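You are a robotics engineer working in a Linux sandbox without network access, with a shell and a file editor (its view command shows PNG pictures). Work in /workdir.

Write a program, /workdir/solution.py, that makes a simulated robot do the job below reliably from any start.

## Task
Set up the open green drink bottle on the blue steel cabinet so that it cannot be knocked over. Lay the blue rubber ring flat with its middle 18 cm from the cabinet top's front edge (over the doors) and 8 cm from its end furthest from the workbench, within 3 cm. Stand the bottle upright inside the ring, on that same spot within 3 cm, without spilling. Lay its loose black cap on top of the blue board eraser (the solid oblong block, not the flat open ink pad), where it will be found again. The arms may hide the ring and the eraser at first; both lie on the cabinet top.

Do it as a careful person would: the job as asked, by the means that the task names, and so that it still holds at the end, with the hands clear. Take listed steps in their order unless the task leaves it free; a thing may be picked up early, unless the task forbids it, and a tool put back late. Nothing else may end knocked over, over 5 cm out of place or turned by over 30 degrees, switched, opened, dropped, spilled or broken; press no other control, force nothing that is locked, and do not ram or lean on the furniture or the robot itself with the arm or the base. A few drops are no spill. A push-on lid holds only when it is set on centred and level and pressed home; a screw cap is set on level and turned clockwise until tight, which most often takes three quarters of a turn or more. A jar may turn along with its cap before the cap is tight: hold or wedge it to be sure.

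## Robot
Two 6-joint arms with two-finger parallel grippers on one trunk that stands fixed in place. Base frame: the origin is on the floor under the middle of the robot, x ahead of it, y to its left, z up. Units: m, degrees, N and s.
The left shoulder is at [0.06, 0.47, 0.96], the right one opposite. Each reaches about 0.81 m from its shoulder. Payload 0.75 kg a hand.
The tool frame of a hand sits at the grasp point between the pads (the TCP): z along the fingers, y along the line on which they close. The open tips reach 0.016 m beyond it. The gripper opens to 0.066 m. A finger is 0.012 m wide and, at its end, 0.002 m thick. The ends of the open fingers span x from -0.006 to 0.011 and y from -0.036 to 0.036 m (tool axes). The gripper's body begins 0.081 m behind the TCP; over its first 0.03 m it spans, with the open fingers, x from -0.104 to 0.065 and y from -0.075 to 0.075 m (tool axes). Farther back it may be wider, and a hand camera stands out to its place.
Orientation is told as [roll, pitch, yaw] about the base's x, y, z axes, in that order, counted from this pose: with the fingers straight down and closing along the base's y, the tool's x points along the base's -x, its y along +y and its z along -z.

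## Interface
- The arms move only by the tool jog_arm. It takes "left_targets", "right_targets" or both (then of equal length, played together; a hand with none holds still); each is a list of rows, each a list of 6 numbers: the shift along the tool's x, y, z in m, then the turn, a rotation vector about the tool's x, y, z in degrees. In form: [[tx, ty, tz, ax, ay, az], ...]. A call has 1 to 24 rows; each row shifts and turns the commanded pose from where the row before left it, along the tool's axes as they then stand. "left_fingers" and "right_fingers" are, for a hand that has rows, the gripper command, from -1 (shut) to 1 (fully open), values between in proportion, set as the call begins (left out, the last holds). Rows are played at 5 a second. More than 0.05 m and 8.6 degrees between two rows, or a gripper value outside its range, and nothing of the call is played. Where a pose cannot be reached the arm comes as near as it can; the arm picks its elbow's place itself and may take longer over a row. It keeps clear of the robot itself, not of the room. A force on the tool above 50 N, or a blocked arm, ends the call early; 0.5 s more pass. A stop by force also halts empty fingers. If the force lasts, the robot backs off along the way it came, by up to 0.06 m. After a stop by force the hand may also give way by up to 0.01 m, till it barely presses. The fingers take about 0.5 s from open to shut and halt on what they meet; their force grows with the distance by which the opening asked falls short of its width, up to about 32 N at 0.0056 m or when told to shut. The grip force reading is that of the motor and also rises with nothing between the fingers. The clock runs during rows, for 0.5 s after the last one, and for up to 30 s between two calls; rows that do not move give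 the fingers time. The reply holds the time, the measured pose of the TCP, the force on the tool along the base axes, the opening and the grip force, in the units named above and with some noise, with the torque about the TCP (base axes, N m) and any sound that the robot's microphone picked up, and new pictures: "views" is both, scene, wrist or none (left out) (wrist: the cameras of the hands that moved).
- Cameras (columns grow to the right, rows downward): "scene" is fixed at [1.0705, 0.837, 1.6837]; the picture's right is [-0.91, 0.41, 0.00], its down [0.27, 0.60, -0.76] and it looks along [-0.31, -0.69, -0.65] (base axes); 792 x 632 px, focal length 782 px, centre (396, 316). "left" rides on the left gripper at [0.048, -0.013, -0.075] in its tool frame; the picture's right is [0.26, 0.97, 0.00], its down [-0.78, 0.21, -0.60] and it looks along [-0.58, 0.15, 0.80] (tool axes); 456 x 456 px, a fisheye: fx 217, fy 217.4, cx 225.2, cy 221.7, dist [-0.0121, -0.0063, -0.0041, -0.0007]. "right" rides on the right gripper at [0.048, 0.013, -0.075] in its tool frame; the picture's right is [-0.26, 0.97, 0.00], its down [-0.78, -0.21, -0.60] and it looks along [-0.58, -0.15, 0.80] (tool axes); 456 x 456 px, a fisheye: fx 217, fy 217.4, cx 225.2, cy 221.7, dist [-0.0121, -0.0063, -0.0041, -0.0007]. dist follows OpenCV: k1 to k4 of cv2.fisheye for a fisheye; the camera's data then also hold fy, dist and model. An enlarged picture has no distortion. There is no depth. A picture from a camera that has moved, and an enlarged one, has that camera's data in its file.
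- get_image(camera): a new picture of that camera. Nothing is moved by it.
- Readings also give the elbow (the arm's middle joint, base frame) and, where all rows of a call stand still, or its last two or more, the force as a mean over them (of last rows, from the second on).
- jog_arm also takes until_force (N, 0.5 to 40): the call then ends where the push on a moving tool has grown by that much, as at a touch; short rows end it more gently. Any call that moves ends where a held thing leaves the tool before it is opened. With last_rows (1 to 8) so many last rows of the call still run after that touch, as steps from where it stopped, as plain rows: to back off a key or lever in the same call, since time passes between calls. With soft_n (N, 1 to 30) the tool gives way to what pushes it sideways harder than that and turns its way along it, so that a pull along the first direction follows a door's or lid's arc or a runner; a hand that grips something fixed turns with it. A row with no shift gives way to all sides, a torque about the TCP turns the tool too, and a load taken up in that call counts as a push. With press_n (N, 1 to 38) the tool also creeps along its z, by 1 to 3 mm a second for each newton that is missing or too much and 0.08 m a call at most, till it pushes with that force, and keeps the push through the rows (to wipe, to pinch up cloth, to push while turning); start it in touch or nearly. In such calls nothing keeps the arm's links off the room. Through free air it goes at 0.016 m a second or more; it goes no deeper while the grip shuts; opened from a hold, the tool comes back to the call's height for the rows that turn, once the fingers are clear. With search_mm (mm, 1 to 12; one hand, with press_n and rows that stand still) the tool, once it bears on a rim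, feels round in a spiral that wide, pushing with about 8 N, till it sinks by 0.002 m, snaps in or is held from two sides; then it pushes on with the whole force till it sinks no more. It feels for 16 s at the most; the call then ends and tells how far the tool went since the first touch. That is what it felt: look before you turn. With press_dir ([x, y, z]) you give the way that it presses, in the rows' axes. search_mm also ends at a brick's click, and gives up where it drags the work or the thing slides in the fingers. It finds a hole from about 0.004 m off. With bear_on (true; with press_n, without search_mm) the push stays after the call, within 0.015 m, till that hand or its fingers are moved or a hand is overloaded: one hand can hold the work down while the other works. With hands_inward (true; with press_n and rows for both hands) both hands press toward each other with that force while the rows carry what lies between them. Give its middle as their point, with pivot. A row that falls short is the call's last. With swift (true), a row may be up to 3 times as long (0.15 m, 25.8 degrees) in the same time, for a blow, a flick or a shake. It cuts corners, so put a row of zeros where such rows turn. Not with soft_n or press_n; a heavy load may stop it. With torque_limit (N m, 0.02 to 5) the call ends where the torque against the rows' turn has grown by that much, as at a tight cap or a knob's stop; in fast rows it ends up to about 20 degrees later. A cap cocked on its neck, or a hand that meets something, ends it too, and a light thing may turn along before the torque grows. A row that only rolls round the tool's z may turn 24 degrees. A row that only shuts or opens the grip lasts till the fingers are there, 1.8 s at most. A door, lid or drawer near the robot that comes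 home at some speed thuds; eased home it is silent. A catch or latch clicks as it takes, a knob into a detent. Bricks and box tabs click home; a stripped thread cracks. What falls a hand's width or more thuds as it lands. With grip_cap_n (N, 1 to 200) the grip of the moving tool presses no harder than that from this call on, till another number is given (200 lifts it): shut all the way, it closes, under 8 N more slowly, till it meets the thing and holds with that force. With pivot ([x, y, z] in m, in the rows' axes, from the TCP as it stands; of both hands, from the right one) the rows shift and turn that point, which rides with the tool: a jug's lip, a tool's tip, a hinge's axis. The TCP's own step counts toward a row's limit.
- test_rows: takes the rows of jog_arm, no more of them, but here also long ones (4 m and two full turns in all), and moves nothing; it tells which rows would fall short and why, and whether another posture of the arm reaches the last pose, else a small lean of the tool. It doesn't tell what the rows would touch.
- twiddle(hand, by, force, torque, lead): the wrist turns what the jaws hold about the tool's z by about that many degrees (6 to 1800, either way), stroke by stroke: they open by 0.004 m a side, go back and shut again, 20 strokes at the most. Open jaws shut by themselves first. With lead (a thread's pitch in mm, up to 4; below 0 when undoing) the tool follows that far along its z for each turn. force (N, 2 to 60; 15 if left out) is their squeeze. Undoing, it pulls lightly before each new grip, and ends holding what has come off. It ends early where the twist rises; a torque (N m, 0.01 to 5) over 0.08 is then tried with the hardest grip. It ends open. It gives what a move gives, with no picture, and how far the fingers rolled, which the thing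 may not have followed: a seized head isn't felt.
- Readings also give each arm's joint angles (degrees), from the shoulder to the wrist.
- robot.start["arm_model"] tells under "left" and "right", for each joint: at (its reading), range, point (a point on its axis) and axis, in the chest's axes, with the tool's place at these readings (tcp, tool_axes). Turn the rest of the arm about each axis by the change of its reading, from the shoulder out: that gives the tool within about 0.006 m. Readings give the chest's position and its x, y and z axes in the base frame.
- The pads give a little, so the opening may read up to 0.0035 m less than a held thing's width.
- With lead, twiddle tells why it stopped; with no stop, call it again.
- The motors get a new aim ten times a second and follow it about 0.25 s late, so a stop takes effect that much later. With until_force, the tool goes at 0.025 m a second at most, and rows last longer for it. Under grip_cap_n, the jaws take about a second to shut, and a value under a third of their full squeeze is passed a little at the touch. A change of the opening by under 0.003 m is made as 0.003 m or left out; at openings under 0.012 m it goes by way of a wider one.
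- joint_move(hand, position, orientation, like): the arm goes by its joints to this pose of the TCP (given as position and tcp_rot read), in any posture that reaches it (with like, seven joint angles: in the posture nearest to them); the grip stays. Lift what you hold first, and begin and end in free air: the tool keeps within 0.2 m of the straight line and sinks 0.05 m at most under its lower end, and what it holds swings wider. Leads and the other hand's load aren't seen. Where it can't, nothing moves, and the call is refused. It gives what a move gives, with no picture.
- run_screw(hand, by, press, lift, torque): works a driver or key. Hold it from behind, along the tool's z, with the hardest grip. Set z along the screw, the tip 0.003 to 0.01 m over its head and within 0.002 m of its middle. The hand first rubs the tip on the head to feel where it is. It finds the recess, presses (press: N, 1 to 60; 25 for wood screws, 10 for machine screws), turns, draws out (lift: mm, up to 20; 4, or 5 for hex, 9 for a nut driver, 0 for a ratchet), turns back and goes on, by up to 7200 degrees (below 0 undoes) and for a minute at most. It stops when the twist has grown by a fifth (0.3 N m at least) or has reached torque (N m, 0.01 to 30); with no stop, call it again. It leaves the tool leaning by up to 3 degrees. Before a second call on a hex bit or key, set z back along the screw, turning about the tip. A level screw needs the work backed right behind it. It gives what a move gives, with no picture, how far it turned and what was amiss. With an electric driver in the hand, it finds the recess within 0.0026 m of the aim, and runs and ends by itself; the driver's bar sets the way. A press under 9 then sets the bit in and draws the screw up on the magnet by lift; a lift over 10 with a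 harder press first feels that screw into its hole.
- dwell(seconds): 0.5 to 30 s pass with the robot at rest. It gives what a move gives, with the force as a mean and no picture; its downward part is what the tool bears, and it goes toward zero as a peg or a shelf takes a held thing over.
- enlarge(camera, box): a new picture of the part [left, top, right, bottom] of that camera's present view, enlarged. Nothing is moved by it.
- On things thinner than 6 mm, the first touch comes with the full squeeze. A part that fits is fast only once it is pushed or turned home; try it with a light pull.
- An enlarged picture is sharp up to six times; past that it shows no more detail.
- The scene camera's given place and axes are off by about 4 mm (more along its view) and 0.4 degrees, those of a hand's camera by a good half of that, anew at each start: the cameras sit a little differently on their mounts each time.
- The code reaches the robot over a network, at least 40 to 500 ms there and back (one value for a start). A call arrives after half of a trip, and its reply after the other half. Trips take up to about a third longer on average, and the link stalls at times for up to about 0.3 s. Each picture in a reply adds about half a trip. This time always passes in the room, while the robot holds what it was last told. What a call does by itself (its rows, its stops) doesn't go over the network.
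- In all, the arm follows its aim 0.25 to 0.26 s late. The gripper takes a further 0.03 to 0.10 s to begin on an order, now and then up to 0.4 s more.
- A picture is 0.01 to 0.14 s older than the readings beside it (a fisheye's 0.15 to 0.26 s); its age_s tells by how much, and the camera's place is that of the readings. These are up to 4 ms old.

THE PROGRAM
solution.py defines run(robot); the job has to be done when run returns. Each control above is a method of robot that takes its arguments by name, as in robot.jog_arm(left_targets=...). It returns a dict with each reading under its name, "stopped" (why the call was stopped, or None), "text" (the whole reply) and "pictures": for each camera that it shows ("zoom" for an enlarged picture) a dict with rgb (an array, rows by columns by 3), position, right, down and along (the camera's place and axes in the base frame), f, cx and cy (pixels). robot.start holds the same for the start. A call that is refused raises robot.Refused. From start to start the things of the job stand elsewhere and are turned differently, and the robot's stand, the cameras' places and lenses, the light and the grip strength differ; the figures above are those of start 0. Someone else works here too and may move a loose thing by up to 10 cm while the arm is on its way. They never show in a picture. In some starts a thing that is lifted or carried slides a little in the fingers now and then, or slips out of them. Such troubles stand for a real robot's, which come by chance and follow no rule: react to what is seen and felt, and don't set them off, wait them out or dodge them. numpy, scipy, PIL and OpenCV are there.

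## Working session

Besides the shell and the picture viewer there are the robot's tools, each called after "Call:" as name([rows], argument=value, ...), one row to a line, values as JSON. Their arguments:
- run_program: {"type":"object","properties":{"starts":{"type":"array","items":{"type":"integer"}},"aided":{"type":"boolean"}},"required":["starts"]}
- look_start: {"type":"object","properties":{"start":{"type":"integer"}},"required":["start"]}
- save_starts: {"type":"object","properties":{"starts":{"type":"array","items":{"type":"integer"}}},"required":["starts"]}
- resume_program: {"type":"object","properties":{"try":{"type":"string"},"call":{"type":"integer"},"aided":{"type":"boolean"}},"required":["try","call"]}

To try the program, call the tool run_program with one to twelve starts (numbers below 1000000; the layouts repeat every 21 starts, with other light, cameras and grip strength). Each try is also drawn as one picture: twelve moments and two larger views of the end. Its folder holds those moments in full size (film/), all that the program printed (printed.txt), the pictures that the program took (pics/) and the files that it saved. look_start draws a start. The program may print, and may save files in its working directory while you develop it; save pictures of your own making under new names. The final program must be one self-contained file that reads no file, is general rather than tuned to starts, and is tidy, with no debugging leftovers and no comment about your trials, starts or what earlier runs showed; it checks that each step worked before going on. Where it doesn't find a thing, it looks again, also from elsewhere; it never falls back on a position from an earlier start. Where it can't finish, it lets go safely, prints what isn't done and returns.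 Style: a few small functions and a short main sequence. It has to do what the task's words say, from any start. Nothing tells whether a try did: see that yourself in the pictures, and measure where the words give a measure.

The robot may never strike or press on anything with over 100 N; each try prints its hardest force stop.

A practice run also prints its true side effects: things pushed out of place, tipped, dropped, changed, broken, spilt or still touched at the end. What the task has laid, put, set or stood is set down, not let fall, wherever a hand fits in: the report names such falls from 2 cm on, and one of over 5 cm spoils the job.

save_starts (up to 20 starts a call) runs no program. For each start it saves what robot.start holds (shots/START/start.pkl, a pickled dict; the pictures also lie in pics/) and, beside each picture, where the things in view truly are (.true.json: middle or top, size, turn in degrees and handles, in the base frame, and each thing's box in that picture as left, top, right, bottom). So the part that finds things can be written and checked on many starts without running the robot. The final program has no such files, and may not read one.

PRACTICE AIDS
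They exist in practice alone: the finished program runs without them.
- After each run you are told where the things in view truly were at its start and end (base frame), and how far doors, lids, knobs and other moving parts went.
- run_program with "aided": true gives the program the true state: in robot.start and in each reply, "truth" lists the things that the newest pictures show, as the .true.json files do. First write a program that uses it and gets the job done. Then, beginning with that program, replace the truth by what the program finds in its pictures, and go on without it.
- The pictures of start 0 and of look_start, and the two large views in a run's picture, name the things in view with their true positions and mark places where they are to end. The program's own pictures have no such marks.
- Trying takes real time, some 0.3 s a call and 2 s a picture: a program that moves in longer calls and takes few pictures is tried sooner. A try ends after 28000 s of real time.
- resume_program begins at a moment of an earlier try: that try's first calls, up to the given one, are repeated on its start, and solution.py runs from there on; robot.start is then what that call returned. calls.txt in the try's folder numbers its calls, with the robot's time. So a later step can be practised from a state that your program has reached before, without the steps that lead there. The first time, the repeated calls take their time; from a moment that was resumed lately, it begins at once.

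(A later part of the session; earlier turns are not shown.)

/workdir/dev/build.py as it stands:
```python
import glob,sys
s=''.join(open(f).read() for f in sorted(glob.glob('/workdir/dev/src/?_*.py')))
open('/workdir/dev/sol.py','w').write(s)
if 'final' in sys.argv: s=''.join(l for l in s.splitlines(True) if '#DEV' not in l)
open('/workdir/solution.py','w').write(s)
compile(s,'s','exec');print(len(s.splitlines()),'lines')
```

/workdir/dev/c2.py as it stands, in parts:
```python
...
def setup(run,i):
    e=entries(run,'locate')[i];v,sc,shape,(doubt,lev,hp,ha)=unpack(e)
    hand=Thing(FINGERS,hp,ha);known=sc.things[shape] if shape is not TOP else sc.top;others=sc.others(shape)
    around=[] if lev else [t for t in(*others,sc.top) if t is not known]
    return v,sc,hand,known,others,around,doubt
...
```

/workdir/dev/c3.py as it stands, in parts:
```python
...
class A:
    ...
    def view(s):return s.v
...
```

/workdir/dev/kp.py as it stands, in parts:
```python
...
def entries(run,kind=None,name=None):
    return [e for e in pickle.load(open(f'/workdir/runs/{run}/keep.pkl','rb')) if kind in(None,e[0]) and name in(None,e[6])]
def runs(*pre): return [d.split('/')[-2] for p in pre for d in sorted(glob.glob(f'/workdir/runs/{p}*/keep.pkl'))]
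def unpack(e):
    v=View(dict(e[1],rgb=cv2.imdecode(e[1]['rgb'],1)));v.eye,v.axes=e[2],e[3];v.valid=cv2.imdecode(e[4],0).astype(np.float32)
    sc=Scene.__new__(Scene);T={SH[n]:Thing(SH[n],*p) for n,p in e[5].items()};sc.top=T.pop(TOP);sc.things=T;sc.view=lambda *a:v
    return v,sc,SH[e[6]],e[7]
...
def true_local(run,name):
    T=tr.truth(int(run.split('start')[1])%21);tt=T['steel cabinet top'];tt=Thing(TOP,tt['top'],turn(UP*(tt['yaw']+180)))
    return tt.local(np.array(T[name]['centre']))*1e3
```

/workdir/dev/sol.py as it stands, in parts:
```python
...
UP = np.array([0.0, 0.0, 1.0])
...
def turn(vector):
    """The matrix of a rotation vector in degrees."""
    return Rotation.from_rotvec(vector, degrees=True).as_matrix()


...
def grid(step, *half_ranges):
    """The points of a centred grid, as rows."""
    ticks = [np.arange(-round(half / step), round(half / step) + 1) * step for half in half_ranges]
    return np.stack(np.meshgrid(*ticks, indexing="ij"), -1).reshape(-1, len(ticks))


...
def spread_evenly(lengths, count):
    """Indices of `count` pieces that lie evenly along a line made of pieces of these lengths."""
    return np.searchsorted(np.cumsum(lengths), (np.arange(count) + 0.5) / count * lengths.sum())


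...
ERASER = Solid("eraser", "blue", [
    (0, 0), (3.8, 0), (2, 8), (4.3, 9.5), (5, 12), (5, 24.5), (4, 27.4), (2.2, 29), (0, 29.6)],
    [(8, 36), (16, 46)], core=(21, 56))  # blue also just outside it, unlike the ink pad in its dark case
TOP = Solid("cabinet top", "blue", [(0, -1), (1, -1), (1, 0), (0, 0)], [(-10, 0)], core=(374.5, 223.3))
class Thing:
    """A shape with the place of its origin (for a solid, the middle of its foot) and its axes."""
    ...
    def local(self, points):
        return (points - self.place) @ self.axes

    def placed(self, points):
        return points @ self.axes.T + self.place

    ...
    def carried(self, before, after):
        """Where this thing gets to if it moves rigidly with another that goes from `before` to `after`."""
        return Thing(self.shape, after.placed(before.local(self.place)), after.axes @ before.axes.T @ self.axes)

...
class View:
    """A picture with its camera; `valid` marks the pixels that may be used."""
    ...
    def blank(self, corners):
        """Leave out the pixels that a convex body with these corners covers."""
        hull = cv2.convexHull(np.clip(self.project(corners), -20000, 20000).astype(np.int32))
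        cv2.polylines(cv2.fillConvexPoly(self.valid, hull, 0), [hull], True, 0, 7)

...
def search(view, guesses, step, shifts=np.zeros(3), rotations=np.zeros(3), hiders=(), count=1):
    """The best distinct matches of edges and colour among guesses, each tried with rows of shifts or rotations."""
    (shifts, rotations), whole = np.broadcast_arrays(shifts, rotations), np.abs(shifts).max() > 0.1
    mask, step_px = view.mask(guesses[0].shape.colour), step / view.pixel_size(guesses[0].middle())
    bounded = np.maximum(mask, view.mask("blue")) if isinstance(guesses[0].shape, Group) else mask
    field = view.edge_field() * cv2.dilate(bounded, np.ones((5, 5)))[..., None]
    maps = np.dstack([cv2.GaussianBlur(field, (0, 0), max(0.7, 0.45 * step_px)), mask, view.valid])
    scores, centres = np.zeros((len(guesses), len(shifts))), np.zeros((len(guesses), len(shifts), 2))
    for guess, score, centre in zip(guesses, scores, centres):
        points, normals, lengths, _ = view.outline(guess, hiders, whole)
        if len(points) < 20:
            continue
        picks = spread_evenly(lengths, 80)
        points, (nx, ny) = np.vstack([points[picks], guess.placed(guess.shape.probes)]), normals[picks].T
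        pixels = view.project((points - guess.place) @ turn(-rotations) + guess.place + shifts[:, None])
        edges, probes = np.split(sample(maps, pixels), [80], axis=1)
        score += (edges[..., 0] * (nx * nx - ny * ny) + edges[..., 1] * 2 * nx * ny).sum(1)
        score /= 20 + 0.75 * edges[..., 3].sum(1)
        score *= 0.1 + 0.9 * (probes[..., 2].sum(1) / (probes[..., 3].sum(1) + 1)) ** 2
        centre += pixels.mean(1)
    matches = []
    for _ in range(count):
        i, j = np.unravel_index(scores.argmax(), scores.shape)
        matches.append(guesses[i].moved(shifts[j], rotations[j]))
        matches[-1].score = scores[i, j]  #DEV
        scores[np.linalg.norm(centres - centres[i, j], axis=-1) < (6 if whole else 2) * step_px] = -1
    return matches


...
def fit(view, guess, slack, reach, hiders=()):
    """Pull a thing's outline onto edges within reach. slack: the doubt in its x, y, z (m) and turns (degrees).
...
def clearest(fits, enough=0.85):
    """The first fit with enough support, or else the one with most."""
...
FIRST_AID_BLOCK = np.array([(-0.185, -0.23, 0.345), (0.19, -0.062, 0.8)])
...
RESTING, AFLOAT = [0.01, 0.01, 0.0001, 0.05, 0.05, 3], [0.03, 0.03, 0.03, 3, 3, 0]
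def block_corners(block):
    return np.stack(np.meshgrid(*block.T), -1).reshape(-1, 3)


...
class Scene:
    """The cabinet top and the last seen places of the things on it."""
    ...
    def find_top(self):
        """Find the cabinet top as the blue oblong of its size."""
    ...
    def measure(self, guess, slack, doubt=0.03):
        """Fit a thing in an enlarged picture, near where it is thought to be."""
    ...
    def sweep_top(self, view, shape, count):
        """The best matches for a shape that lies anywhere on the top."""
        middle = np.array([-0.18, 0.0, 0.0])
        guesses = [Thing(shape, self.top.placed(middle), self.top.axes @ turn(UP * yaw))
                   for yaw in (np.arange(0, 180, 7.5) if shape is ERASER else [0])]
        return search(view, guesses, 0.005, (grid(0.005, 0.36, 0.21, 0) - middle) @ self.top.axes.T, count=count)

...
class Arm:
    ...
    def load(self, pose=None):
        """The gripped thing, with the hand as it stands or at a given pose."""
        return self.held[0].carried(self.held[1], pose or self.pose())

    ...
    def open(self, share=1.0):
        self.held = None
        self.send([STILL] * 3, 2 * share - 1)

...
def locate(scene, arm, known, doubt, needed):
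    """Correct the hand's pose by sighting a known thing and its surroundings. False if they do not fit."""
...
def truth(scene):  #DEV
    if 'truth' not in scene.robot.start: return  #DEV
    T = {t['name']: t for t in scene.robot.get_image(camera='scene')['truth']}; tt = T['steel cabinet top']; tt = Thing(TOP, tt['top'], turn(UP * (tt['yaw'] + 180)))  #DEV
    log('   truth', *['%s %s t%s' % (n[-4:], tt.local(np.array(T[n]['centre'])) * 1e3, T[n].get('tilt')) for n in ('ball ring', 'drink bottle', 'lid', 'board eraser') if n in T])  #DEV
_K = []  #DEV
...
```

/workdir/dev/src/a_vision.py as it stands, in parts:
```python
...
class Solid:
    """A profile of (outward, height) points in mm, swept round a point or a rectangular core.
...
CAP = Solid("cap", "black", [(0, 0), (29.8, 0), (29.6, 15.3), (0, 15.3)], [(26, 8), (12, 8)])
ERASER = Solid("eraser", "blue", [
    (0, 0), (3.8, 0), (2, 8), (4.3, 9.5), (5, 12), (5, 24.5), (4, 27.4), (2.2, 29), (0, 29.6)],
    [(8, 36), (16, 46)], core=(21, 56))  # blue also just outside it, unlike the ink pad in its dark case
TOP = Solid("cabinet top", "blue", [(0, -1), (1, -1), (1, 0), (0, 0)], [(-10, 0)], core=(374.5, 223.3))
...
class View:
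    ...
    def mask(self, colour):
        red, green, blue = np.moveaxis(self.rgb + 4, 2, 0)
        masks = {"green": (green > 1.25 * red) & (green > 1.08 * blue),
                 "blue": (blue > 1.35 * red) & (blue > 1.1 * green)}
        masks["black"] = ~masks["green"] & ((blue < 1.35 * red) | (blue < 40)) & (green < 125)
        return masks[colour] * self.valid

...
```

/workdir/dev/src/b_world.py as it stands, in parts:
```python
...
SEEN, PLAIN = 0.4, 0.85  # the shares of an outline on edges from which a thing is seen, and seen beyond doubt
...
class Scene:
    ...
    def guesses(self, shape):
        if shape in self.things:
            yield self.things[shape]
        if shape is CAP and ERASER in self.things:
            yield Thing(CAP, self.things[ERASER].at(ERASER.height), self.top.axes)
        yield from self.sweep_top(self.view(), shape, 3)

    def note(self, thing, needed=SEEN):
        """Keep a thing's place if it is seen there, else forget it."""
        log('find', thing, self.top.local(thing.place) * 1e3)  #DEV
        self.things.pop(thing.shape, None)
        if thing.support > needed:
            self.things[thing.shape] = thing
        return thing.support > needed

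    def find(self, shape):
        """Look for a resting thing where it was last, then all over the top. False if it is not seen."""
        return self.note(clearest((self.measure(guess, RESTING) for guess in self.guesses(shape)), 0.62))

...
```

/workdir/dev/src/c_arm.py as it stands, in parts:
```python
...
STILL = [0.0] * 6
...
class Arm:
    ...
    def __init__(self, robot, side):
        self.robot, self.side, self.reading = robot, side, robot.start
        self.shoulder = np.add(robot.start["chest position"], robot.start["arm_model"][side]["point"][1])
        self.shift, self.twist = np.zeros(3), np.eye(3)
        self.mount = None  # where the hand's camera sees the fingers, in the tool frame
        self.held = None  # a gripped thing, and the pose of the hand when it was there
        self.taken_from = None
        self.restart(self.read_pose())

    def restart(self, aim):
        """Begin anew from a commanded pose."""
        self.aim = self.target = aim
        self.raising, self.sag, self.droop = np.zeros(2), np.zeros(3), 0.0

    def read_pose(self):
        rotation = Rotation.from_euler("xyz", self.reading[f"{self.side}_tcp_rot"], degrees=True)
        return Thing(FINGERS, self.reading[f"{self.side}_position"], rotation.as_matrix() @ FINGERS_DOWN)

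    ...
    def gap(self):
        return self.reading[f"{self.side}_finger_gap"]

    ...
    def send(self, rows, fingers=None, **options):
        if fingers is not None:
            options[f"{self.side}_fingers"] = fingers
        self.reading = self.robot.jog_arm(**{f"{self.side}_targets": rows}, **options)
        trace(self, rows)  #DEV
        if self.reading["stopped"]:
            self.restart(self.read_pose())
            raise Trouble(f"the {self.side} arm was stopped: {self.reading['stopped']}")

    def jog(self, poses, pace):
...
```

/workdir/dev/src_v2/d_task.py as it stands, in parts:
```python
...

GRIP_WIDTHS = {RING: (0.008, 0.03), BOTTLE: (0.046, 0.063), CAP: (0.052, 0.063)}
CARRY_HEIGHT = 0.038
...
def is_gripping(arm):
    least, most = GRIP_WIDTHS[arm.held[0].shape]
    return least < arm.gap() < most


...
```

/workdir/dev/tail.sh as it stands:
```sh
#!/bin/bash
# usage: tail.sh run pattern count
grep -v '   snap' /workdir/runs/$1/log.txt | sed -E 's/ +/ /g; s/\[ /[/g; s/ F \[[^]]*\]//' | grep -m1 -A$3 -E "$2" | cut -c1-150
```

View /workdir/dev/a.png

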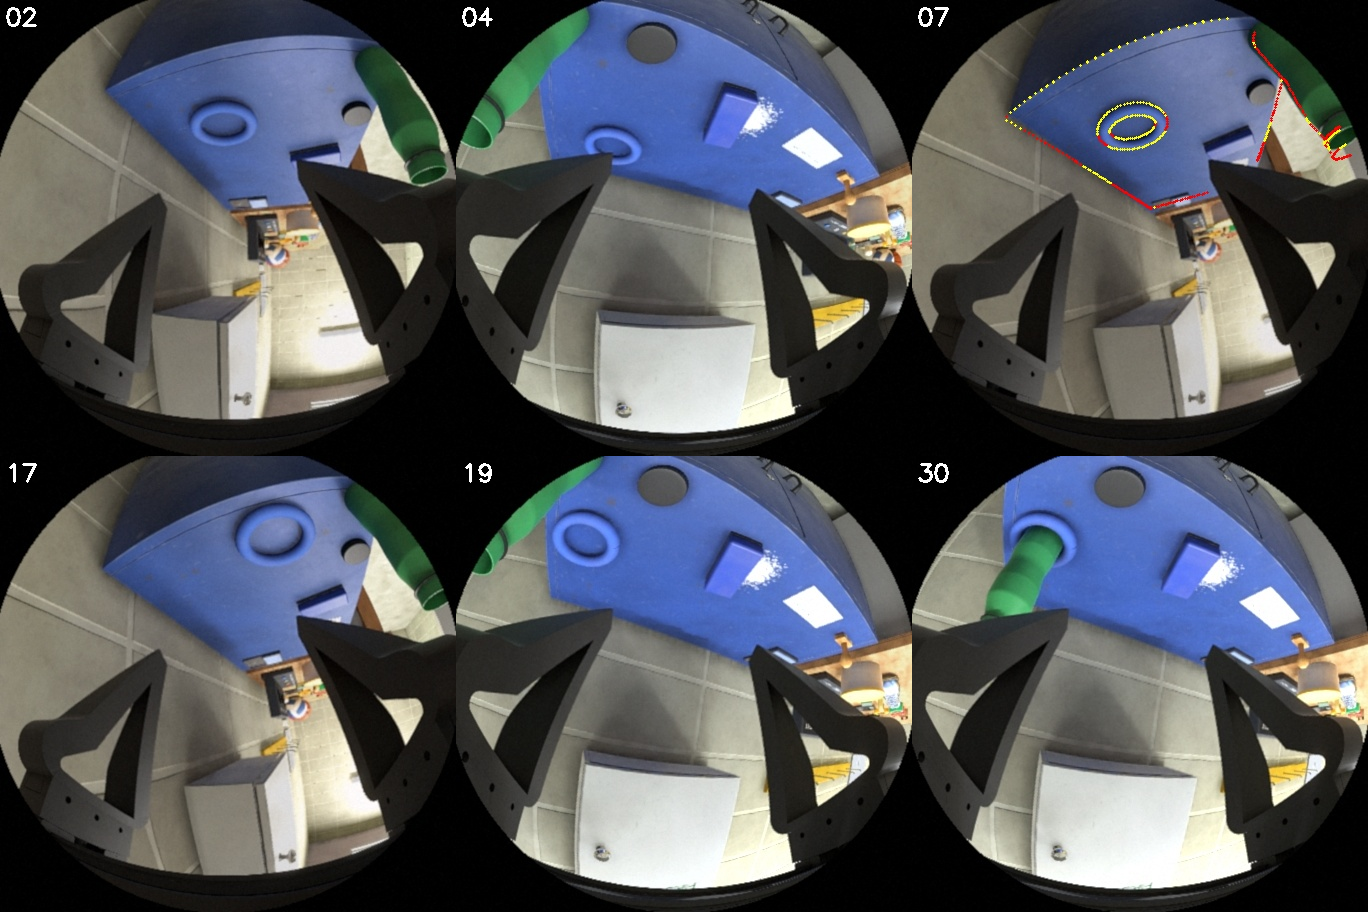

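```bash
cd /workdir/dev && cat > h1.py <<'EOF'
from c3 import *
def job(a):
    run,i=a;e=entries(run,'measure')[i];v,sc,shape,(p,ax,af,doubt)=unpack(e)
    t=sc.measure(Thing(shape,p,ax),RESTING,doubt);l=sc.top.local(t.place)*1e3
    return run[-2:],shape.name,tuple(np.round(l/20).astype(int)*20),t.support
if __name__=='__main__':
    J=[]
    for r in runs('017'):
        seen=set()
        for i,e in enumerate(entries(r,'measure')):
            k=(e[6],tuple(np.round(e[7][0]/.03)))
            if k not in seen:seen.add(k);J.append((r,i))
    O=Pool(2).map(job,J,1)
    for r in sorted({o[:2] for o in O}):print(r,' '.join('%d,%d,%d:%.0f'%(*o[2],o[3]*100) for o in O if o[:2]==r))
EOF
time python3 h1.py
cat > h2.py <<'EOF'
from c3 import *
def job(a):
    v,sc,hand,known,others,around,doubt=setup(*a)
    arm=A();arm.v,arm.h=v,hand
    if not sol.locate(sc,arm,known,doubt,.65):return '%s -'%(a,)
    cam=Thing(None,v.eye,v.axes).carried(hand,arm.out);v.eye,v.axes=cam.place,cam.axes
    tp={'15':(-146,22),'58':(-112,-31),'34':(-118,111),'40':(-85,18)}[a[0][-2:]]
    ms=sc.sweep_top(v,ERASER,16);o=[]
    for k,m in enumerate(ms):
        f=fit(v,m,RESTING,.008,sc.others(ERASER));good=np.linalg.norm(sc.top.local(f.place)[:2]*1e3-tp)<15
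        o.append(('*' if good else '')+'%.0f/%.0f'%(m.score*100,f.support*100))
    return '%s %d '%(a[0][-2:],a[1])+' '.join(o)
if __name__=='__main__':
    J=[]
    for r in runs('017'):
        J+=[(r,i) for i,e in enumerate(entries(r,'locate')) if e[6]=='cabinet top' and 'eraser' not in e[5]][:4]
    print(*Pool(2).map(job,J,1),sep='\n')
EOF
grep -m1 truth /workdir/runs/017_start34/log.txt; time python3 h2.py
```

```text
('15', 'cap') -220,180,0:86 260,-140,0:25 340,-140,0:26 -140,20,20:86
('15', 'eraser') -140,20,0:91 200,-100,0:19 360,60,0:33 -260,40,0:36 360,40,0:34
('15', 'ring') -300,-100,0:47 -140,40,0:18 -300,0,0:9 -300,-100,0:50 -280,40,0:83
('34', 'cap') -220,180,0:87 260,-140,0:25 320,-140,0:17
('34', 'eraser') -60,120,0:98 -200,-80,0:33 200,-80,0:20 -260,40,0:26 360,40,0:32
('34', 'ring') -220,-80,0:84 -220,-80,0:84 -220,-80,0:82 -280,40,0:82
('40', 'cap') -220,180,0:93 300,-140,0:20 260,-140,0:17 -80,20,20:92
('40', 'eraser') -80,20,0:99 -80,20,0:91 140,80,0:32 300,-60,0:50 -280,200,0:44 -220,200,0:33
('40', 'ring') -300,-100,0:69 -300,-100,0:69 -300,-100,0:68 -300,-100,0:68 -300,-100,0:67 -280,40,0:71
('58', 'cap') -220,180,0:78 300,-140,0:17 260,-140,0:14 -220,180,0:81 -120,-40,20:85
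('58', 'eraser') -120,-20,0:92 200,-100,0:15 340,20,0:38 200,-100,0:10 360,40,0:31
('58', 'ring') -300,-80,0:77 -300,-80,0:74 -300,80,0:7 -280,40,0:79
   truth ring [-214.5  -69.5   11. ] t0 ttle [-333.1  192.5   94. ] t0 lid [-209.8  182.7    8. ] t0 aser [-59.5 112.5  15. ] t0
15 0 *67/61 45/45 42/46 42/46 40/44 39/29 39/40 39/46 37/50 37/22 36/23 36/15 33/33 33/42 33/20 32/40
15 1 *64/75 39/33 39/59 37/57 37/45 36/29 33/39 30/50 29/43 29/30 29/50 28/39 27/54 26/55 26/48 25/37
15 6 *58/61 45/45 43/43 43/46 42/41 42/40 41/46 40/50 37/25 35/41 35/47 34/34 33/23 32/24 31/21 30/50
15 7 *64/84 38/31 37/61 36/57 36/48 35/33 34/46 31/45 31/32 31/47 30/45 30/38 29/39 27/38 27/46 26/19
34 0 54/54 48/26 47/41 46/39 46/42 45/44 45/42 45/40 44/43 38/29 38/17 38/24 36/42 36/45 35/19 33/42
34 1 46/31 42/51 41/37 40/25 39/47 39/52 36/49 36/45 35/26 31/43 31/14 31/50 31/21 31/22 30/48 28/25
34 2 47/41 46/43 46/42 46/25 45/42 45/44 44/41 44/43 42/42 37/29 35/31 35/14 35/28 34/47 33/37 33/42
('017_start34', 3) -
40 0 *47/50 42/46 42/47 40/50 39/45 39/51 38/51 38/32 37/52 34/51 33/21 32/34 31/17 29/48 29/49 27/42
40 5 *47/50 42/47 42/45 41/50 40/49 39/49 39/51 38/55 36/38 34/25 31/21 31/34 31/43 29/50 29/33 28/16
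40 11 *47/77 44/52 42/52 40/46 40/53 40/49 38/52 37/48 35/26 33/52 33/33 32/25 29/16 29/28 28/55 28/14
40 12 *70/92 45/66 42/63 40/26 40/48 38/24 35/37 35/42 34/21 34/49 34/44 33/31 32/30 31/30 31/20 31/50
58 0 *54/52 50/43 45/49 44/50 43/48 43/48 40/42 39/48 38/32 38/50 37/25 33/13 33/47 33/29 33/29 32/24
58 1 *59/82 41/25 38/29 38/25 37/46 37/50 32/44 31/46 30/49 30/19 29/45 28/46 28/44 27/24 26/6 26/44
58 6 *53/71 48/45 46/45 45/48 44/45 44/46 43/47 43/48 42/44 40/31 38/25 37/46 35/23 34/29 33/9 33/19
58 11 *52/73 49/50 45/45 42/46 38/35 38/53 35/49 34/48 33/48 33/45 33/54 32/42 31/44 29/20 29/37 28/29
real	0m10.246s
user	0m19.056s
sys	0m0.553s

real	0m48.676s
user	1m26.428s
sys	0m6.442s
```

```bash
cd /workdir/dev && cat t6.py; cat tr.py | head -30; ls /workdir/shots | wc -l; ls /workdir/runs/016_start21/pics | head -20; ls -d /workdir/runs/* | sed 's/.*runs.//; s/_.*//' | uniq -c | tr '\n' ' '
```

```text
from t2 import *
prof=ERASER.profile*1000
V=[Solid("eraser","blue",prof,p,core=(21,56)) for p in ([(0,30),(4,22)],[(3,30),(10,40)],[(8,36),(16,46)],[(5,30),(20,30)])]
def one(s):
    d=tr.start(s);T=tr.truth(s);sc=Scene(Fake(d));sc.find_top();v=sc.view();o=[s]
    tt=T['steel cabinet top'];tt=Thing(TOP,tt['top'],turn(UP*(tt['yaw']+180)))
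    pad=['pad'];T['pad']={'centre':tt.placed(np.array([.29,-.05,0]))}
    f=v.edge_field();v.edge_field=lambda:f
    if not pad:return [s]+[1,0]*len(V)
    for S in V:
        for n,r in (('board eraser',.01),(pad[0],.07)):
            c=np.round(level(tt.local(np.array(T[n]['centre'])))/.005)*.005
            yaws=np.arange(0,180,7.5) if r>.02 else [round((T[n]['yaw']-T['steel cabinet top']['yaw'])/7.5)*7.5]
            o.append(search(v,[Thing(S,sc.top.placed(c),sc.top.axes@turn(UP*y)) for y in yaws],.005,grid(.005,r,r,0)@sc.top.axes.T)[0].score)
    return o
if __name__=='__main__':
    A=np.array(Pool(2).map(one,tr.all_starts()));np.set_printoptions(precision=2)
    for k in range(len(V)):
        r=A[:,2+2*k]/A[:,1+2*k];i=np.argsort(-r)[:8];print(A[i,0],r[i],'min',np.sort(A[:,1+2*k])[:3])
import json,sys,pickle,numpy as np,os
def truth(s):
    T={}
    for c in ('left','right','scene'):
        for t in json.load(open(f'/workdir/shots/{s}/pics/000_{c}.true.json'))['things']: T[t['name']]=t
    return T
def start(s): return pickle.load(open(f'/workdir/shots/{s}/start.pkl','rb'))
def all_starts(): return sorted(int(x) for x in os.listdir('/workdir/shots'))
if __name__=='__main__':
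  for s in all_starts():
    T=truth(s); d=start(s)
    print(s,d['left_position'],d['right_position'],d['left_tcp_rot'])
    for n,t in T.items(): print('    ',n,t.get('centre',t.get('top')),t['size'],t['yaw'],t.get('tilt'),t.get('foot_top_z'))
80
000_left.json
000_left.png
000_right.json
000_right.png
000_scene.json
000_scene.png
003_scene.json
003_scene.png
004_scene.json
004_scene.png
005_zoom.json
005_zoom.png
006_zoom.json
006_zoom.png
007_zoom.json
007_zoom.png
008_scene.json
008_scene.png
009_zoom.json
009_zoom.png
      1 002       1 003      12 004       1 008       6 009       4 010       4 011      10 012       7 013       8 014       3 015      12 016       4 017 
```

```bash
cd /workdir/dev && cat /workdir/runs/016_start21/pics/003_scene.json | head -c 600; echo; cat > h3.py <<'EOF'
from c3 import *
import json,os
def prep(d):
    fs=sorted(glob.glob(d+'/pics/*_scene.png'));f=fs[1]
    j=json.load(open(f[:-3]+'json'));j['rgb']=cv2.imread(f)[:,:,::-1].copy()
    class Rb:
        start={'pictures':{'scene':j}}
        def get_image(s,camera):return s.start
    sc=Scene(Rb());sc.find_top()
    return d.split('/')[-1],j,sc.top.place,sc.top.axes
if __name__=='__main__':
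    D={d.split('start')[1]:d for d in sorted(glob.glob('/workdir/runs/*')) if d.split('/')[-1]>='009'}
    pickle.dump(Pool(2).map(prep,list(D.values())),open('parked.pkl','wb'));print(len(D))
EOF
time python3 h3.py
```

```text
{"position": [1.0915, 0.8741, 1.6241], "right": [-0.909, 0.4167, 0.0], "down": [0.2515, 0.5485, -0.7974], "along": [-0.3323, -0.7249, -0.6034], "f": 751.1, "cx": 396.0, "cy": 316.0, "age_s": 0.11}
37
real	0m32.545s
user	0m57.958s
sys	0m1.171s
```

```bash
cd /workdir/dev && cat > h4.py <<'EOF'
from c3 import *
import inspect
P=pickle.load(open('parked.pkl','rb'))
NM={'ring':'ball ring','cap':'lid','eraser':'board eraser','bottle':'drink bottle'}
src=inspect.getsource(sol.search)
def variant(k):
    s=src
    if k&1: s=s.replace('spread_evenly(lengths, 80)','spread_evenly(lengths / ((normals @ normals.T) ** 4 @ lengths), 80)')
    if k&2: s=s.replace(', mask, view.valid])',', np.maximum(mask, view.rgb.min(2) > 170), view.valid])')
    exec(s,sol.__dict__)
def job(a):
    k,name,w=a;variant(k)
    if isinstance(w,int):
        run,j,p,ax=P[w];sc=Scene.__new__(Scene);sc.top=Thing(TOP,p,ax);v=View(j);v.blank(sc.top.placed(block_corners(FIRST_AID_BLOCK)))
    else:
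        run=w[0];v,sc,hand,known,others,around,doubt=setup(*w);arm=A();arm.v,arm.h=v,hand;sol.RANDOM=np.random.default_rng(0)
        if not sol.locate(sc,arm,known,doubt,.65):return run,-1,9,0
        cam=Thing(None,v.eye,v.axes).carried(hand,arm.out);v.eye,v.axes=cam.place,cam.axes
    tp=true_local(run,NM[name])[:2];ms=sc.sweep_top(v,SH[name],10)
    good=[np.linalg.norm(sc.top.local(m.place)[:2]*1e3-tp)<20 for m in ms]
    r=good.index(True) if any(good) else 10
    return run,r,(ms[r].score if r<10 else 0)/ms[good.index(False)].score,ms[min(r,9)].score
if __name__=='__main__':
    H=[]
    for r in runs('017'): H+=[(r,i) for i,e in enumerate(entries(r,'locate')) if e[6]=='cabinet top' and 'eraser' not in e[5]][:3]
    for name in sys.argv[1].split(','):
      for k in map(int,sys.argv[2]):
        for W in (range(len(P)),H)[:1+(name=='eraser')]:
            O=sorted(Pool(2).map(job,[(k,name,w) for w in W],1),key=lambda o:o[2])
            print(name,k,'median %.2f'%np.median([o[2] for o in O]),' '.join('%s:r%d,%.2f'%(o[0].split('start')[1],*o[1:3]) for o in O[:7]))
EOF
time python3 h4.py eraser 0123; python3 h4.py ring,cap,bottle 01
```

```text
eraser 0 median 1.66 34:r0,1.31 31:r0,1.33 36:r0,1.38 4:r0,1.44 13:r0,1.49 11:r0,1.49 15:r0,1.50
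eraser 0 median 1.10 34:r10,0.00 34:r2,0.90 40:r0,1.03 58:r0,1.09 34:r0,1.10 40:r0,1.10 58:r0,1.11
eraser 1 median 1.60 34:r0,1.16 4:r0,1.29 31:r0,1.35 13:r0,1.44 40:r0,1.45 24:r0,1.45 22:r0,1.47
eraser 1 median 1.29 34:r10,0.00 34:r10,0.00 34:r1,0.93 58:r0,1.15 40:r0,1.27 40:r0,1.27 58:r0,1.30
eraser 2 median 1.45 8:r10,0.00 34:r3,0.01 58:r5,0.01 1:r4,0.08 22:r1,0.46 24:r2,0.67 15:r0,1.06
eraser 2 median 0.17 34:r10,0.00 34:r10,0.00 34:r1,0.01 40:r3,0.02 40:r2,0.03 58:r1,0.14 58:r1,0.21
eraser 3 median 1.42 8:r10,0.00 34:r3,0.01 58:r7,0.01 1:r4,0.04 22:r1,0.32 24:r2,0.66 17:r0,1.24
eraser 3 median 0.17 34:r10,0.00 34:r10,0.00 34:r1,0.02 40:r2,0.04 40:r3,0.05 58:r1,0.17 15:r2,0.17
ring 0 median 2.84 15:r0,1.04 58:r0,1.96 27:r0,2.15 4:r0,2.19 29:r0,2.19 25:r0,2.29 7:r0,2.36
ring 1 median 2.70 15:r10,0.00 25:r0,2.13 36:r0,2.13 58:r0,2.21 4:r0,2.24 7:r0,2.40 32:r0,2.41
cap 0 median 2.62 9:r0,2.05 6:r0,2.12 15:r0,2.14 26:r0,2.25 12:r0,2.27 25:r0,2.34 3:r0,2.35
cap 1 median 2.65 9:r0,2.04 6:r0,2.11 26:r0,2.21 15:r0,2.31 12:r0,2.33 24:r0,2.36 13:r0,2.37
bottle 0 median 3.67 15:r0,2.79 32:r0,3.02 40:r0,3.09 34:r0,3.12 8:r0,3.12 36:r0,3.24 3:r0,3.28
bottle 1 median 3.93 34:r0,3.05 18:r0,3.15 4:r0,3.15 7:r0,3.30 24:r0,3.30 78:r0,3.31 3:r0,3.38
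real	6m23.558s
user	11m32.678s
sys	0m46.343s
```

```bash
cd /workdir/dev && python3 - <<'EOF'
s=open('h4.py').read()
s=s.replace("view.rgb.min(2) > 170)","view.valid*(view.rgb.min(2) > 170))")
s=s.replace("    exec(s,sol.__dict__)","""    exec(s,sol.__dict__)
    def sw(self, view, shape, count):
        guesses = [Thing(shape, self.top.placed(middle), self.top.axes @ turn(UP * yaw)) for middle in grid(.24,.24,0,0) for yaw in (np.arange(0, 180, 7.5) if shape is ERASER else [0])]
        return sol.search(view, guesses, 0.005, grid(0.005, 0.12, 0.21, 0) @ self.top.axes.T, count=count)
    if k&4: Scene.sweep_top=sw""")
s=s.replace("for W in (range(len(P)),H)[:1+(name=='eraser')]:","for W in ([H] if len(sys.argv)>3 else [range(len(P))]):")
open('h4.py','w').write(s)
EOF
time python3 h4.py eraser 2467 H
```

```text
eraser 2 median 1.14 34:r10,0.00 40:r0,1.03 58:r0,1.09 40:r0,1.10 58:r0,1.11 40:r0,1.11 34:r0,1.16
eraser 4 median 1.06 34:r10,0.00 34:r10,0.00 40:r1,0.99 40:r0,1.03 58:r0,1.05 58:r0,1.06 40:r0,1.06
eraser 6 median 1.06 34:r10,0.00 34:r1,0.95 40:r1,0.99 40:r0,1.03 58:r0,1.05 58:r0,1.06 40:r0,1.06
eraser 7 median 1.25 34:r10,0.00 34:r10,0.00 40:r0,1.13 40:r0,1.15 58:r0,1.15 40:r0,1.16 15:r0,1.34
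real	2m2.031s
user	3m41.887s
sys	0m14.992s
```

```bash
cd /workdir/dev && python3 - <<'EOF'
p='src/a_vision.py';s=open(p).read()
s=s.replace('''        masks["black"] = ''','''        masks["blue or white"] = masks["blue"] | (self.rgb.min(2) > 170)
        masks["black"] = ''')
s=s.replace('ERASER = Solid("eraser", "blue", [','ERASER = Solid("eraser", "blue or white", [')
s=s.replace("# blue also just outside it, unlike the ink pad in its dark case","# probed just outside it, where the ink pad has its dark case")
open(p,'w').write(s)
EOF
python3 build.py; time python3 h4.py eraser 0 H;  python3 h4.py eraser 0
```

```text
1118 lines
eraser 0 median 1.14 34:r10,0.00 40:r0,1.03 58:r0,1.09 40:r0,1.10 58:r0,1.11 40:r0,1.11 34:r0,1.16
eraser 0 median 1.40 40:r0,1.15 78:r0,1.18 17:r0,1.19 27:r0,1.26 5:r0,1.27 30:r0,1.27 13:r0,1.28
real	0m31.281s
user	0m56.133s
sys	0m4.320s
```

```bash
cd /workdir/dev && ./tail.sh 017_start40 "at grasp" 22; echo; ./tail.sh 016_start27 "^pull" 34 | grep -v '^ \. '
```

```text
at grasp [-0.6 0.5 0.9]
 truth ring [-297.6 -99.6 11. ] t0 ttle [-342.3 168.4 94. ] t0 lid [-211.4 180.3 8. ] t0 aser [-85.6 19.6 15. ] t0
 . 73.5 r n6 miss [1. -0.6 -0.4] at [690.8 -139.7 924.2] q [30 53 0 42 -12 42 25] gap 23.1 
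gap 0.0231
 . 75.5 r n3 miss [1.4 0.4 0. ] at [692.2 -139.3 940.2] q [30 53 0 39 -12 44 25] gap 13.1 stopped in row 3 (right hand): the held thing left the tool;
TROUBLE the right arm was stopped: stopped in row 3 (right hand): the held thing left the tool; the commanded pose is now the measured one
travel right [-328.6 -143.8 34.3] [-328.6 -143.8 34.3] [-329.8 -143. 40.3] [-329.8 -143. 40.3] worst 0.05
 . 77.8 r n6 miss [0.9 -0.4 12.4] at [691.7 -140.1 958.6] q [30 52 0 38 -11 46 24] gap 11.4 
 . 79.0 r n3 miss [-0.2 -0.8 11.2] at [691. -140.7 956.6] q [30 51 0 40 -12 45 25] gap 11.4 
 . 80.6 r n5 miss [1.8 0.1 9.9] at [692.6 -139.6 942.1] q [30 52 0 40 -12 43 25] gap 10.1 
 . 81.6 r n2 miss [2.9 0.6 9.7] at [693.7 -139.1 941.9] q [30 52 0 40 -12 43 26] gap 10.1 
 . 82.5 r n2 miss [2.8 0.6 9.8] at [693.6 -139.1 942. ] q [30 52 0 40 -12 43 26] gap 10.0 
 . 83.7 r n3 miss [1.4 0.4 10.2] at [692.2 -139.3 942.4] q [30 52 0 40 -11 43 25] gap 10.0 
 . 86.1 r n9 miss [1.4 0.2 22.9] at [692.2 -139.5 942.1] q [30 52 0 41 -11 43 25] gap 9.9 
 truth ring [-293. -103.6 11. ] t0 ttle [-342.3 168.4 94. ] t0 lid [-211.4 180.3 8. ] t0 aser [-85.6 19.6 15. ] t0
 . 87.8 r n3 miss [-0.9 -0.3 4.7] at [689.9 -140. 923.9] q [30 53 0 41 -11 43 24] gap 39.8 
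 . 91.2 r n14 miss [-3.8 -2. -5. ] at [647.8 -153.6 963.9] q [31 40 0 57 -12 42 26] gap 39.9 
travel right [-368. -119. 58.1] [-368. -119. 58.1] [-707.1 203.1 255.7] [-707.1 203.1 255.7] worst 0.00
 . 96.5 r n24 miss [35.4 1.6 -32.5] at [218. -205.6 1127.5] q [61 -16 0 95 -2 90 0] gap 39.9 
 . 97.9 r n4 miss [-9.9 -4.1 -13.6] at [172.7 -211.3 1146.4] q [68 -18 0 92 -2 97 2] gap 39.9 
 . 98.7 r n0 miss [-1.4 -1.3 -3.8] at [181.2 -208.5 1156.2] q [65 -17 0 90 0 98 0] gap 39.9 
 . 100.1 r n3 miss [-0.8 -1.3 -3.8] at [181.8 -208.5 1156.2] q [65 -17 0 90 0 98 0] gap 65.9 
find bottle [444.3 51.1 905.4] lean 0.1 sup 0.84 sc 0.68 [-342.2 169.3 0. ]

pull 1.1027953214349813 right 49.0
travel right [-685.1 196.5 256.1] [-685.1 196.5 256.1] [-303.4 -63.9 93.4] [-303.4 -63.9 93.4] worst 0.00
check ring [737.7 -93.3 908. ] lean 0.4 sup 0.60 sc 0.67 [-0.1 -0. -0. ]
locate right ring moved [-7.3 -2. -7.4] [2.4 3.4 -1.5] sup 0.84 0.78
 shift [2.5 3.2 2.3] twist [1.4 -1.8 -3.8]
check ring [738. -93.3 908. ] lean 0.4 sup 0.52 sc 0.67 [0.1 -0.1 0. ]
locate right ring moved [-0.3 1.6 0.8] [0.1 -0. 0.4] sup 0.87 0.84
 shift [2.8 2.2 1.5] twist [1.8 -1.7 -3.6]
 truth ring [-218.6 -123.5 10. ] t0 ttle [-294.4 192.6 94. ] t0 lid [-209. 181.9 8. ] t0 aser [-48. 46.8 15. ] t0
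 truth ring [-245.3 -117.4 11. ] t0 ttle [-294.4 192.6 94. ] t0 lid [-209. 181.9 8. ] t0 aser [-48. 46.8 15. ] t0
travel right [-282.9 -70.8 76.2] [-282.9 -70.8 76.2] [-681.5 196.8 257.1] [-681.5 196.8 257.1] worst 0.01
find bottle [456.4 69.9 906.1] lean 0.3 sup 0.91 sc 0.68 [-297. 192.2 -0. ]
find eraser [733.2 147.9 908. ] lean 0.4 sup 0.98 sc 0.67 [-49.2 46.2 0. ]
find ring [715.2 -108.5 907.9] lean 0.4 sup 0.63 sc 0.34 [-246.9 -118.1 0. ]
find cap [523.7 124.5 906.6] lean 0.4 sup 0.89 sc 0.67 [-211. 181.3 0. ]
 truth ring [-245.3 -117.4 11. ] t0 ttle [-294.4 192.6 94. ] t0 lid [-209. 181.9 8. ] t0 aser [-48. 46.8 15. ] t0
plan ring right 0.23 [51. -21.4 2.7] [51. 4.4 0. ]
travel right [-681.2 196.5 256.3] [-681.2 196.5 256.3] [-321.9 -120.2 78.7] [-321.9 -120.2 78.7] worst 0.00
```

```bash
cd /workdir/dev && grep -h '^gap' /workdir/runs/01[0-7]*/log.txt | awk '{printf "%d\n",$2*1000}' | sort -n | uniq -c | tr '\n' ';'; echo; for s in 28 21 29; do grep -v '^  \. ' /workdir/runs/016_start$s/log.txt | grep -v snap | grep -B2 -E 'worst (1\.|0\.[89])' | sed -E 's/ +/ /g' | cut -c1-150; done; grep -l 'left the tool' /workdir/runs/*/log.txt; grep -h -E 'Trouble' /workdir/runs/*/printed.txt | cut -c1-90 | sort | uniq -c
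```

```text
      8 20;      6 21;     15 22;     12 23;     29 51;     12 52;     28 58;     15 59;
 shift [-11. -2.9 9. ] twist [-0.8 -1.9 -1.4]
believed2 cap [-148.8 46.2 70.3]
travel left [-148.1 50.3 82.1] [-148.1 50.3 82.1] [-142.5 38.3 71.2] [-142.5 38.3 71.2] worst 1.57
 shift [-3.2 3.6 -5.8] twist [ 0.3 -0.9 -0.5]
believed2 cap [-131.5 43.4 66.2]
travel left [-129.6 45. 79.8] [-129.6 45. 79.8] [-122.6 26.5 72.8] [-122.6 26.5 72.8] worst 1.07
 shift [ 8.6 2.7 -2.1] twist [-0.7 -1.9 0.2]
believed2 cap [-139.8 18.4 74.8]
travel left [-140.5 22.8 85.4] [-140.5 22.8 85.4] [-149. 11. 70.] [-149. 11. 70.] worst 0.86
/workdir/runs/012_start16/log.txt
/workdir/runs/017_start40/log.txt
      3 Trouble: the cap is no longer where it was
      6 Trouble: the eraser is no longer where it was
     27 Trouble: the eraser is not to be seen
      2 Trouble: the right arm was stopped: stopped in row 1 (right hand): the held thing left the
      1 Trouble: the right arm was stopped: stopped in row 3 (right hand): the held thing left the
      7 Trouble: the ring cannot be reached
     17 Trouble: the ring is no longer where it was
```

```bash
cd /workdir/dev && grep -h '^check eraser' /workdir/runs/01[3-6]*/log.txt | sed -E 's/.*sup ([0-9.]+).*/\1/' | sort | tr '\n' ' '; echo; grep -h '^check ring' /workdir/runs/01[3-6]*/log.txt | sed -E 's/.*sup ([0-9.]+).*/\1/' | sort | head -20 | tr '\n' ' '; echo;  grep -h -A1 '^held' /workdir/runs/01[3-6]*/log.txt >/dev/null; for f in /workdir/runs/01[2-6]*/log.txt; do grep -v -E '^  ' $f | grep -A1 '^held' | grep '^check ring' | sed -E 's/.*sup ([0-9.]+).*/\1/'; done | sort | tr '\n' ' '
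python3 - <<'EOF'
p='src/b_world.py';s=open(p).read()
s=s.replace('''        return self.note(clearest((self.measure(guess, RESTING) for guess in self.guesses(shape)), 0.62))''','''        needed = 0.62 if shape is ERASER else SEEN  # straight edges abound, and fit a part of its outline
        return self.note(clearest((self.measure(guess, RESTING) for guess in self.guesses(shape)), needed + 0.2), needed)''')
s=s.replace("def note(self, thing, needed=SEEN):","def note(self, thing, needed):")
s=s.replace("self.sweep_top(self.view(), shape, 3)","self.sweep_top(self.view(), shape, 5)")
open(p,'w').write(s)
p='src/c_arm.py';s=open(p).read()
s=s.replace('''        self.taken_from = None
''','''        self.taken_from, self.slipped = None, False
''')
s=s.replace('''        if self.reading["stopped"]:
            self.restart(self.read_pose())
''','''        if self.reading["stopped"]:
            self.slipped |= "left the tool" in self.reading["stopped"]
            self.restart(self.read_pose())
''')
s=s.replace('''        self.held = None
        self.send([STILL] * 3''','''        self.held, self.slipped = None, False
        self.send([STILL] * 3''')
open(p,'w').write(s)
p='src/d_task.py';s=open(p).read()
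s=s.replace("RING: (0.008, 0.03)","RING: (0.014, 0.03)").replace("    return least < arm.gap() < most\n","    return least < arm.gap() < most and not arm.slipped\n")
open(p,'w').write(s)
EOF
grep -B12 -A22 'left the tool' /workdir/runs/012_start16/log.txt | grep -v snap | sed -E 's/ +/ /g; s/ F \[[^]]*\]//; s/ q \[[^]]*\]//' | cut -c1-140 | head -60
```

```text
0.39 0.63 0.67 0.67 0.68 0.69 0.71 0.72 0.72 0.73 0.73 0.74 0.74 0.76 0.76 0.77 0.79 0.81 0.81 
0.00 0.00 0.02 0.08 0.19 0.27 0.42 0.44 0.46 0.48 0.48 0.50 0.52 0.52 0.53 0.54 0.55 0.55 0.55 0.56 
0.42 0.44 0.46 0.48 0.50 0.52 0.53 0.54 0.55 0.56 0.58 0.59 0.60 0.60 0.60 0.61 0.61 0.64 0.67  . 103.9 r n3 miss [-0.1 1.5 -0.6] at [ 384.8 134.7 1075. ] gap 65.9 
 . 105.4 r n3 miss [-1.1 0.6 -0.2] at [ 389.5 142.8 1074.8] gap 65.9 
at grasp [0.2 1.3 0. ]
 truth ring [-287.6 42.8 10. ] t0 ttle [-307.8 189.5 93. ] t0 lid [-209.8 183.4 7. ] t0 aser [-111.8 -26.9 14. ] t0
 . 109.5 r n6 miss [ 1. 0.1 -0.3] at [ 391. 142.6 1074.6] gap 51.2 
gap 0.0512
 . 111.4 r n5 miss [ 0.8 0.5 -2. ] at [ 391.8 143.1 1092.6] gap 51.5 
find ring [505.4 52.2 895.2] lean 0.4 sup 0.87 sc 0.47 [-288.5 38.7 0. ]
held bottle [381.3 131.4 895.4] lean 0.6 sup 0.92 sc 0.50 vs expected [ 0.1 0.1 -17.8] top [-311. 184.2 0.2]
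 truth ring [-287.6 42.8 10. ] t0 ttle [-307.9 188.1 93. ] t0 lid [-209.8 183.4 7. ] t0 aser [-111.8 -26.9 14. ] t0
 . 115.2 r n4 miss [ 0.7 -0.5 -11.9] at [ 392.1 142.3 1097.6] gap 0.0 stopped in row 1 (right hand): the held thing left the tool; the comma
TROUBLE the right arm was stopped: stopped in row 1 (right hand): the held thing left the tool; the commanded pose is now the measured one
 . 117.1 r n3 miss [0. 0. 0.1] at [ 392.1 142.3 1097.7] gap 65.9 
 . 120.6 r n13 miss [-1.6 -2. 11.7] at [ 371.6 105.1 1154.4] gap 65.9 
travel right [-353.8 174.1 262.8] [-353.8 174.1 262.8] [-607.3 140.4 266.6] [-607.3 140.4 266.6] worst 0.00
 . 124.7 r n16 miss [-1.4 -3.8 7.8] at [ 227.8 -111.2 1167.7] gap 65.9 
 . 125.8 r n0 miss [-1.2 -1.4 -0.7] at [ 228. -108.8 1159.2] gap 65.9 
find bottle [381.2 131.8 895.2] lean 0.4 sup 0.87 sc 0.60 [-310.8 184.5 0. ]
find eraser [673.8 139.1 894.2] lean 0.4 sup 0.55 sc 0.55 [-111.9 -30.2 0. ]
find ring [505.3 52.2 895.2] lean 0.4 sup 0.84 sc 0.48 [-288.5 38.8 0. ]
find cap [450.5 203.6 894.6] lean 0.4 sup 0.84 sc 0.39 [-211.1 180. 0. ]
 truth ring [-287.6 42.8 10. ] t0 ttle [-308.6 188.9 93. ] t0 lid [-209.8 183.4 7. ] t0 aser [-111.8 -26.9 14. ] t0
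travel right [-609.2 140.4 265.9] [-609.2 140.4 265.9] [-421.2 158.5 202.9] [-421.2 158.5 202.9] worst 0.00
 . 133.0 r n13 miss [-1.2 0.5 -2.2] at [ 337.3 44.4 1092.8] gap 65.9 
 . 134.3 r n2 miss [-1.2 0.5 -2.2] at [ 337.3 44.4 1092.8] gap 65.9 
check bottle [381.2 131.8 895.2] lean 0.4 sup 0.91 sc 0.60 [-0.1 -0. -0. ]
locate right bottle moved [ 0.3 2.6 -0.1] [ 0.8 -0.5 -0. ] sup 0.92 0.92 0.93
 shift [ -9.3 -12. 6. ] twist [-0.2 1. -1. ]
 . 137.8 r n4 miss [ 0.7 -1. -1.4] at [ 347.3 60.6 1086.8] gap 65.9 
 . 139.5 r n4 miss [-0.6 0.6 -1.4] at [ 355.3 79.4 1082.1] gap 65.9 
 . 141.2 r n4 miss [ 0.3 -1. -2.4] at [ 365.5 95. 1076.5] gap 65.9 
locate right bottle moved [-0.4 -1.9 1.2] [-1.1 0.8 -0. ] sup 0.87 0.87 0.88
--
 . 147.7 r n3 miss [-0.4 -0.5 -1.1] at [ 385.1 131.1 1074.9] gap 65.9 
 . 149.2 r n3 miss [-0.1 0.9 -0.7] at [ 390.7 141.8 1074.5] gap 65.9 
at grasp [0.8 0.5 0.6]
 truth ring [-287.6 42.8 10. ] t0 ttle [-308.6 188.9 93. ] t0 lid [-209.8 183.4 7. ] t0 aser [-111.8 -26.9 14. ] t0
 . 153.2 r n6 miss [ 0.2 0.8 -0.5] at [ 391. 142.2 1074.3] gap 51.0 
gap 0.051
 . 155.1 r n5 miss [ 0.1 0.2 -0.1] at [ 391.1 142.4 1094.2] gap 51.2 
find ring [505.3 52.2 895.2] lean 0.4 sup 0.86 sc 0.48 [-288.5 38.8 0. ]
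held bottle [380.2 129.2 895.6] lean 0.6 sup 0.92 sc 0.44 vs expected [ -0.6 -1.3 -19.5] top [-313.4 183.5 0.4]
 truth ring [-287.6 42.8 10. ] t0 ttle [-311.5 187.7 93. ] t0 lid [-209.8 183.4 7. ] t0 aser [-111.8 -26.9 14. ] t0
 . 158.9 r n4 miss [ -0.2 -0.9 -12.3] at [ 390.8 141.9 1098.7] gap 0.0 stopped in row 1 (right hand): the held thing left the tool; the comm
TROUBLE the right arm was stopped: stopped in row 1 (right hand): the held thing left the tool; the commanded pose is now the measured one
 . 160.8 r n3 miss [0. 0. 0.] at [ 390.8 141.9 1098.7] gap 65.8 
 . 164.3 r n13 miss [-1.8 -2.3 11.6] at [ 370.1 104.3 1155.3] gap 65.8 
travel right [-355.7 174.9 263.5] [-355.7 174.9 263.5] [-607.6 140.6 266.4] [-607.6 140.6 266.4] worst 0.00
 . 168.0 r n14 miss [-2.2 -4.8 7.5] at [ 227. -112.2 1167.4] gap 65.8 
 . 169.2 r n0 miss [-0.5 -1.7 -1.8] at [ 228.7 -109.1 1158.1] gap 65.8 
find bottle [380.7 129.1 895.2] lean 0.4 sup 0.87 sc 0.63 [-313.2 183.1 -0. ]
find eraser [673.8 139.1 894.2] lean 0.4 sup 0.56 sc 0.55 [-111.9 -30.2 0. ]
find ring [505.3 52.1 895.2] lean 0.4 sup 0.85 sc 0.48 [-288.5 38.7 0. ]
find cap [450.4 203.6 894.6] lean 0.4 sup 0.84 sc 0.39 [-211.2 180. -0. ]
 truth ring [-287.6 42.8 10. ] t0 ttle [-311.5 187.7 93. ] t0 lid [-209.8 183.4 7. ] t0 aser [-111.8 -26.9 14. ] t0
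travel right [-609.3 139.9 264.6] [-609.3 139.9 264.6] [-423.6 157.3 202.9] [-423.6 157.3 202.9] worst 0.00
 . 176.3 r n13 miss [-1.1 1.6 -2.8] at [ 337.1 42.9 1092.4] gap 65.8 
 . 177.7 r n2 miss [-0.6 1.7 -2.3] at [ 337.6 43. 1092.9] gap 65.8 
check bottle [380.6 129.1 895.2] lean 0.4 sup 0.90 sc 0.62 [-0.1 -0. -0. ]
locate right bottle moved [0.1 2.8 0. ] [ 1. -0.7 0. ] sup 0.91 0.91 0.91
```

```bash
cd /workdir/dev && for f in /workdir/runs/0{09,1[0-7]}_*/log.txt; do o=$(grep '^held' $f | sed -E 's/.*expected \[([^]]*)\].*/\1/' | awk '{printf "%d ",$3; if($3<-3.5)b=1} END{if(b)print "!"}'); echo "$o" | grep -q '!' && echo $(echo $f | cut -d/ -f4) $o; done; ls -d /workdir/runs/*start16 /workdir/runs/*start58 /workdir/runs/*start40
```

```text
009_start2 -4 0 0 0 0 0 !
012_start12 0 0 -6 0 0 0 !
012_start13 0 0 -7 0 0 0 !
012_start16 -17 -19 0 0 -1 0 0 0 !
013_start13 0 0 0 -3 0 0 -1 !
/workdir/runs/004_start16
/workdir/runs/012_start16
/workdir/runs/013_start16
/workdir/runs/013_start58
/workdir/runs/014_start40
/workdir/runs/017_start40
/workdir/runs/017_start58
```

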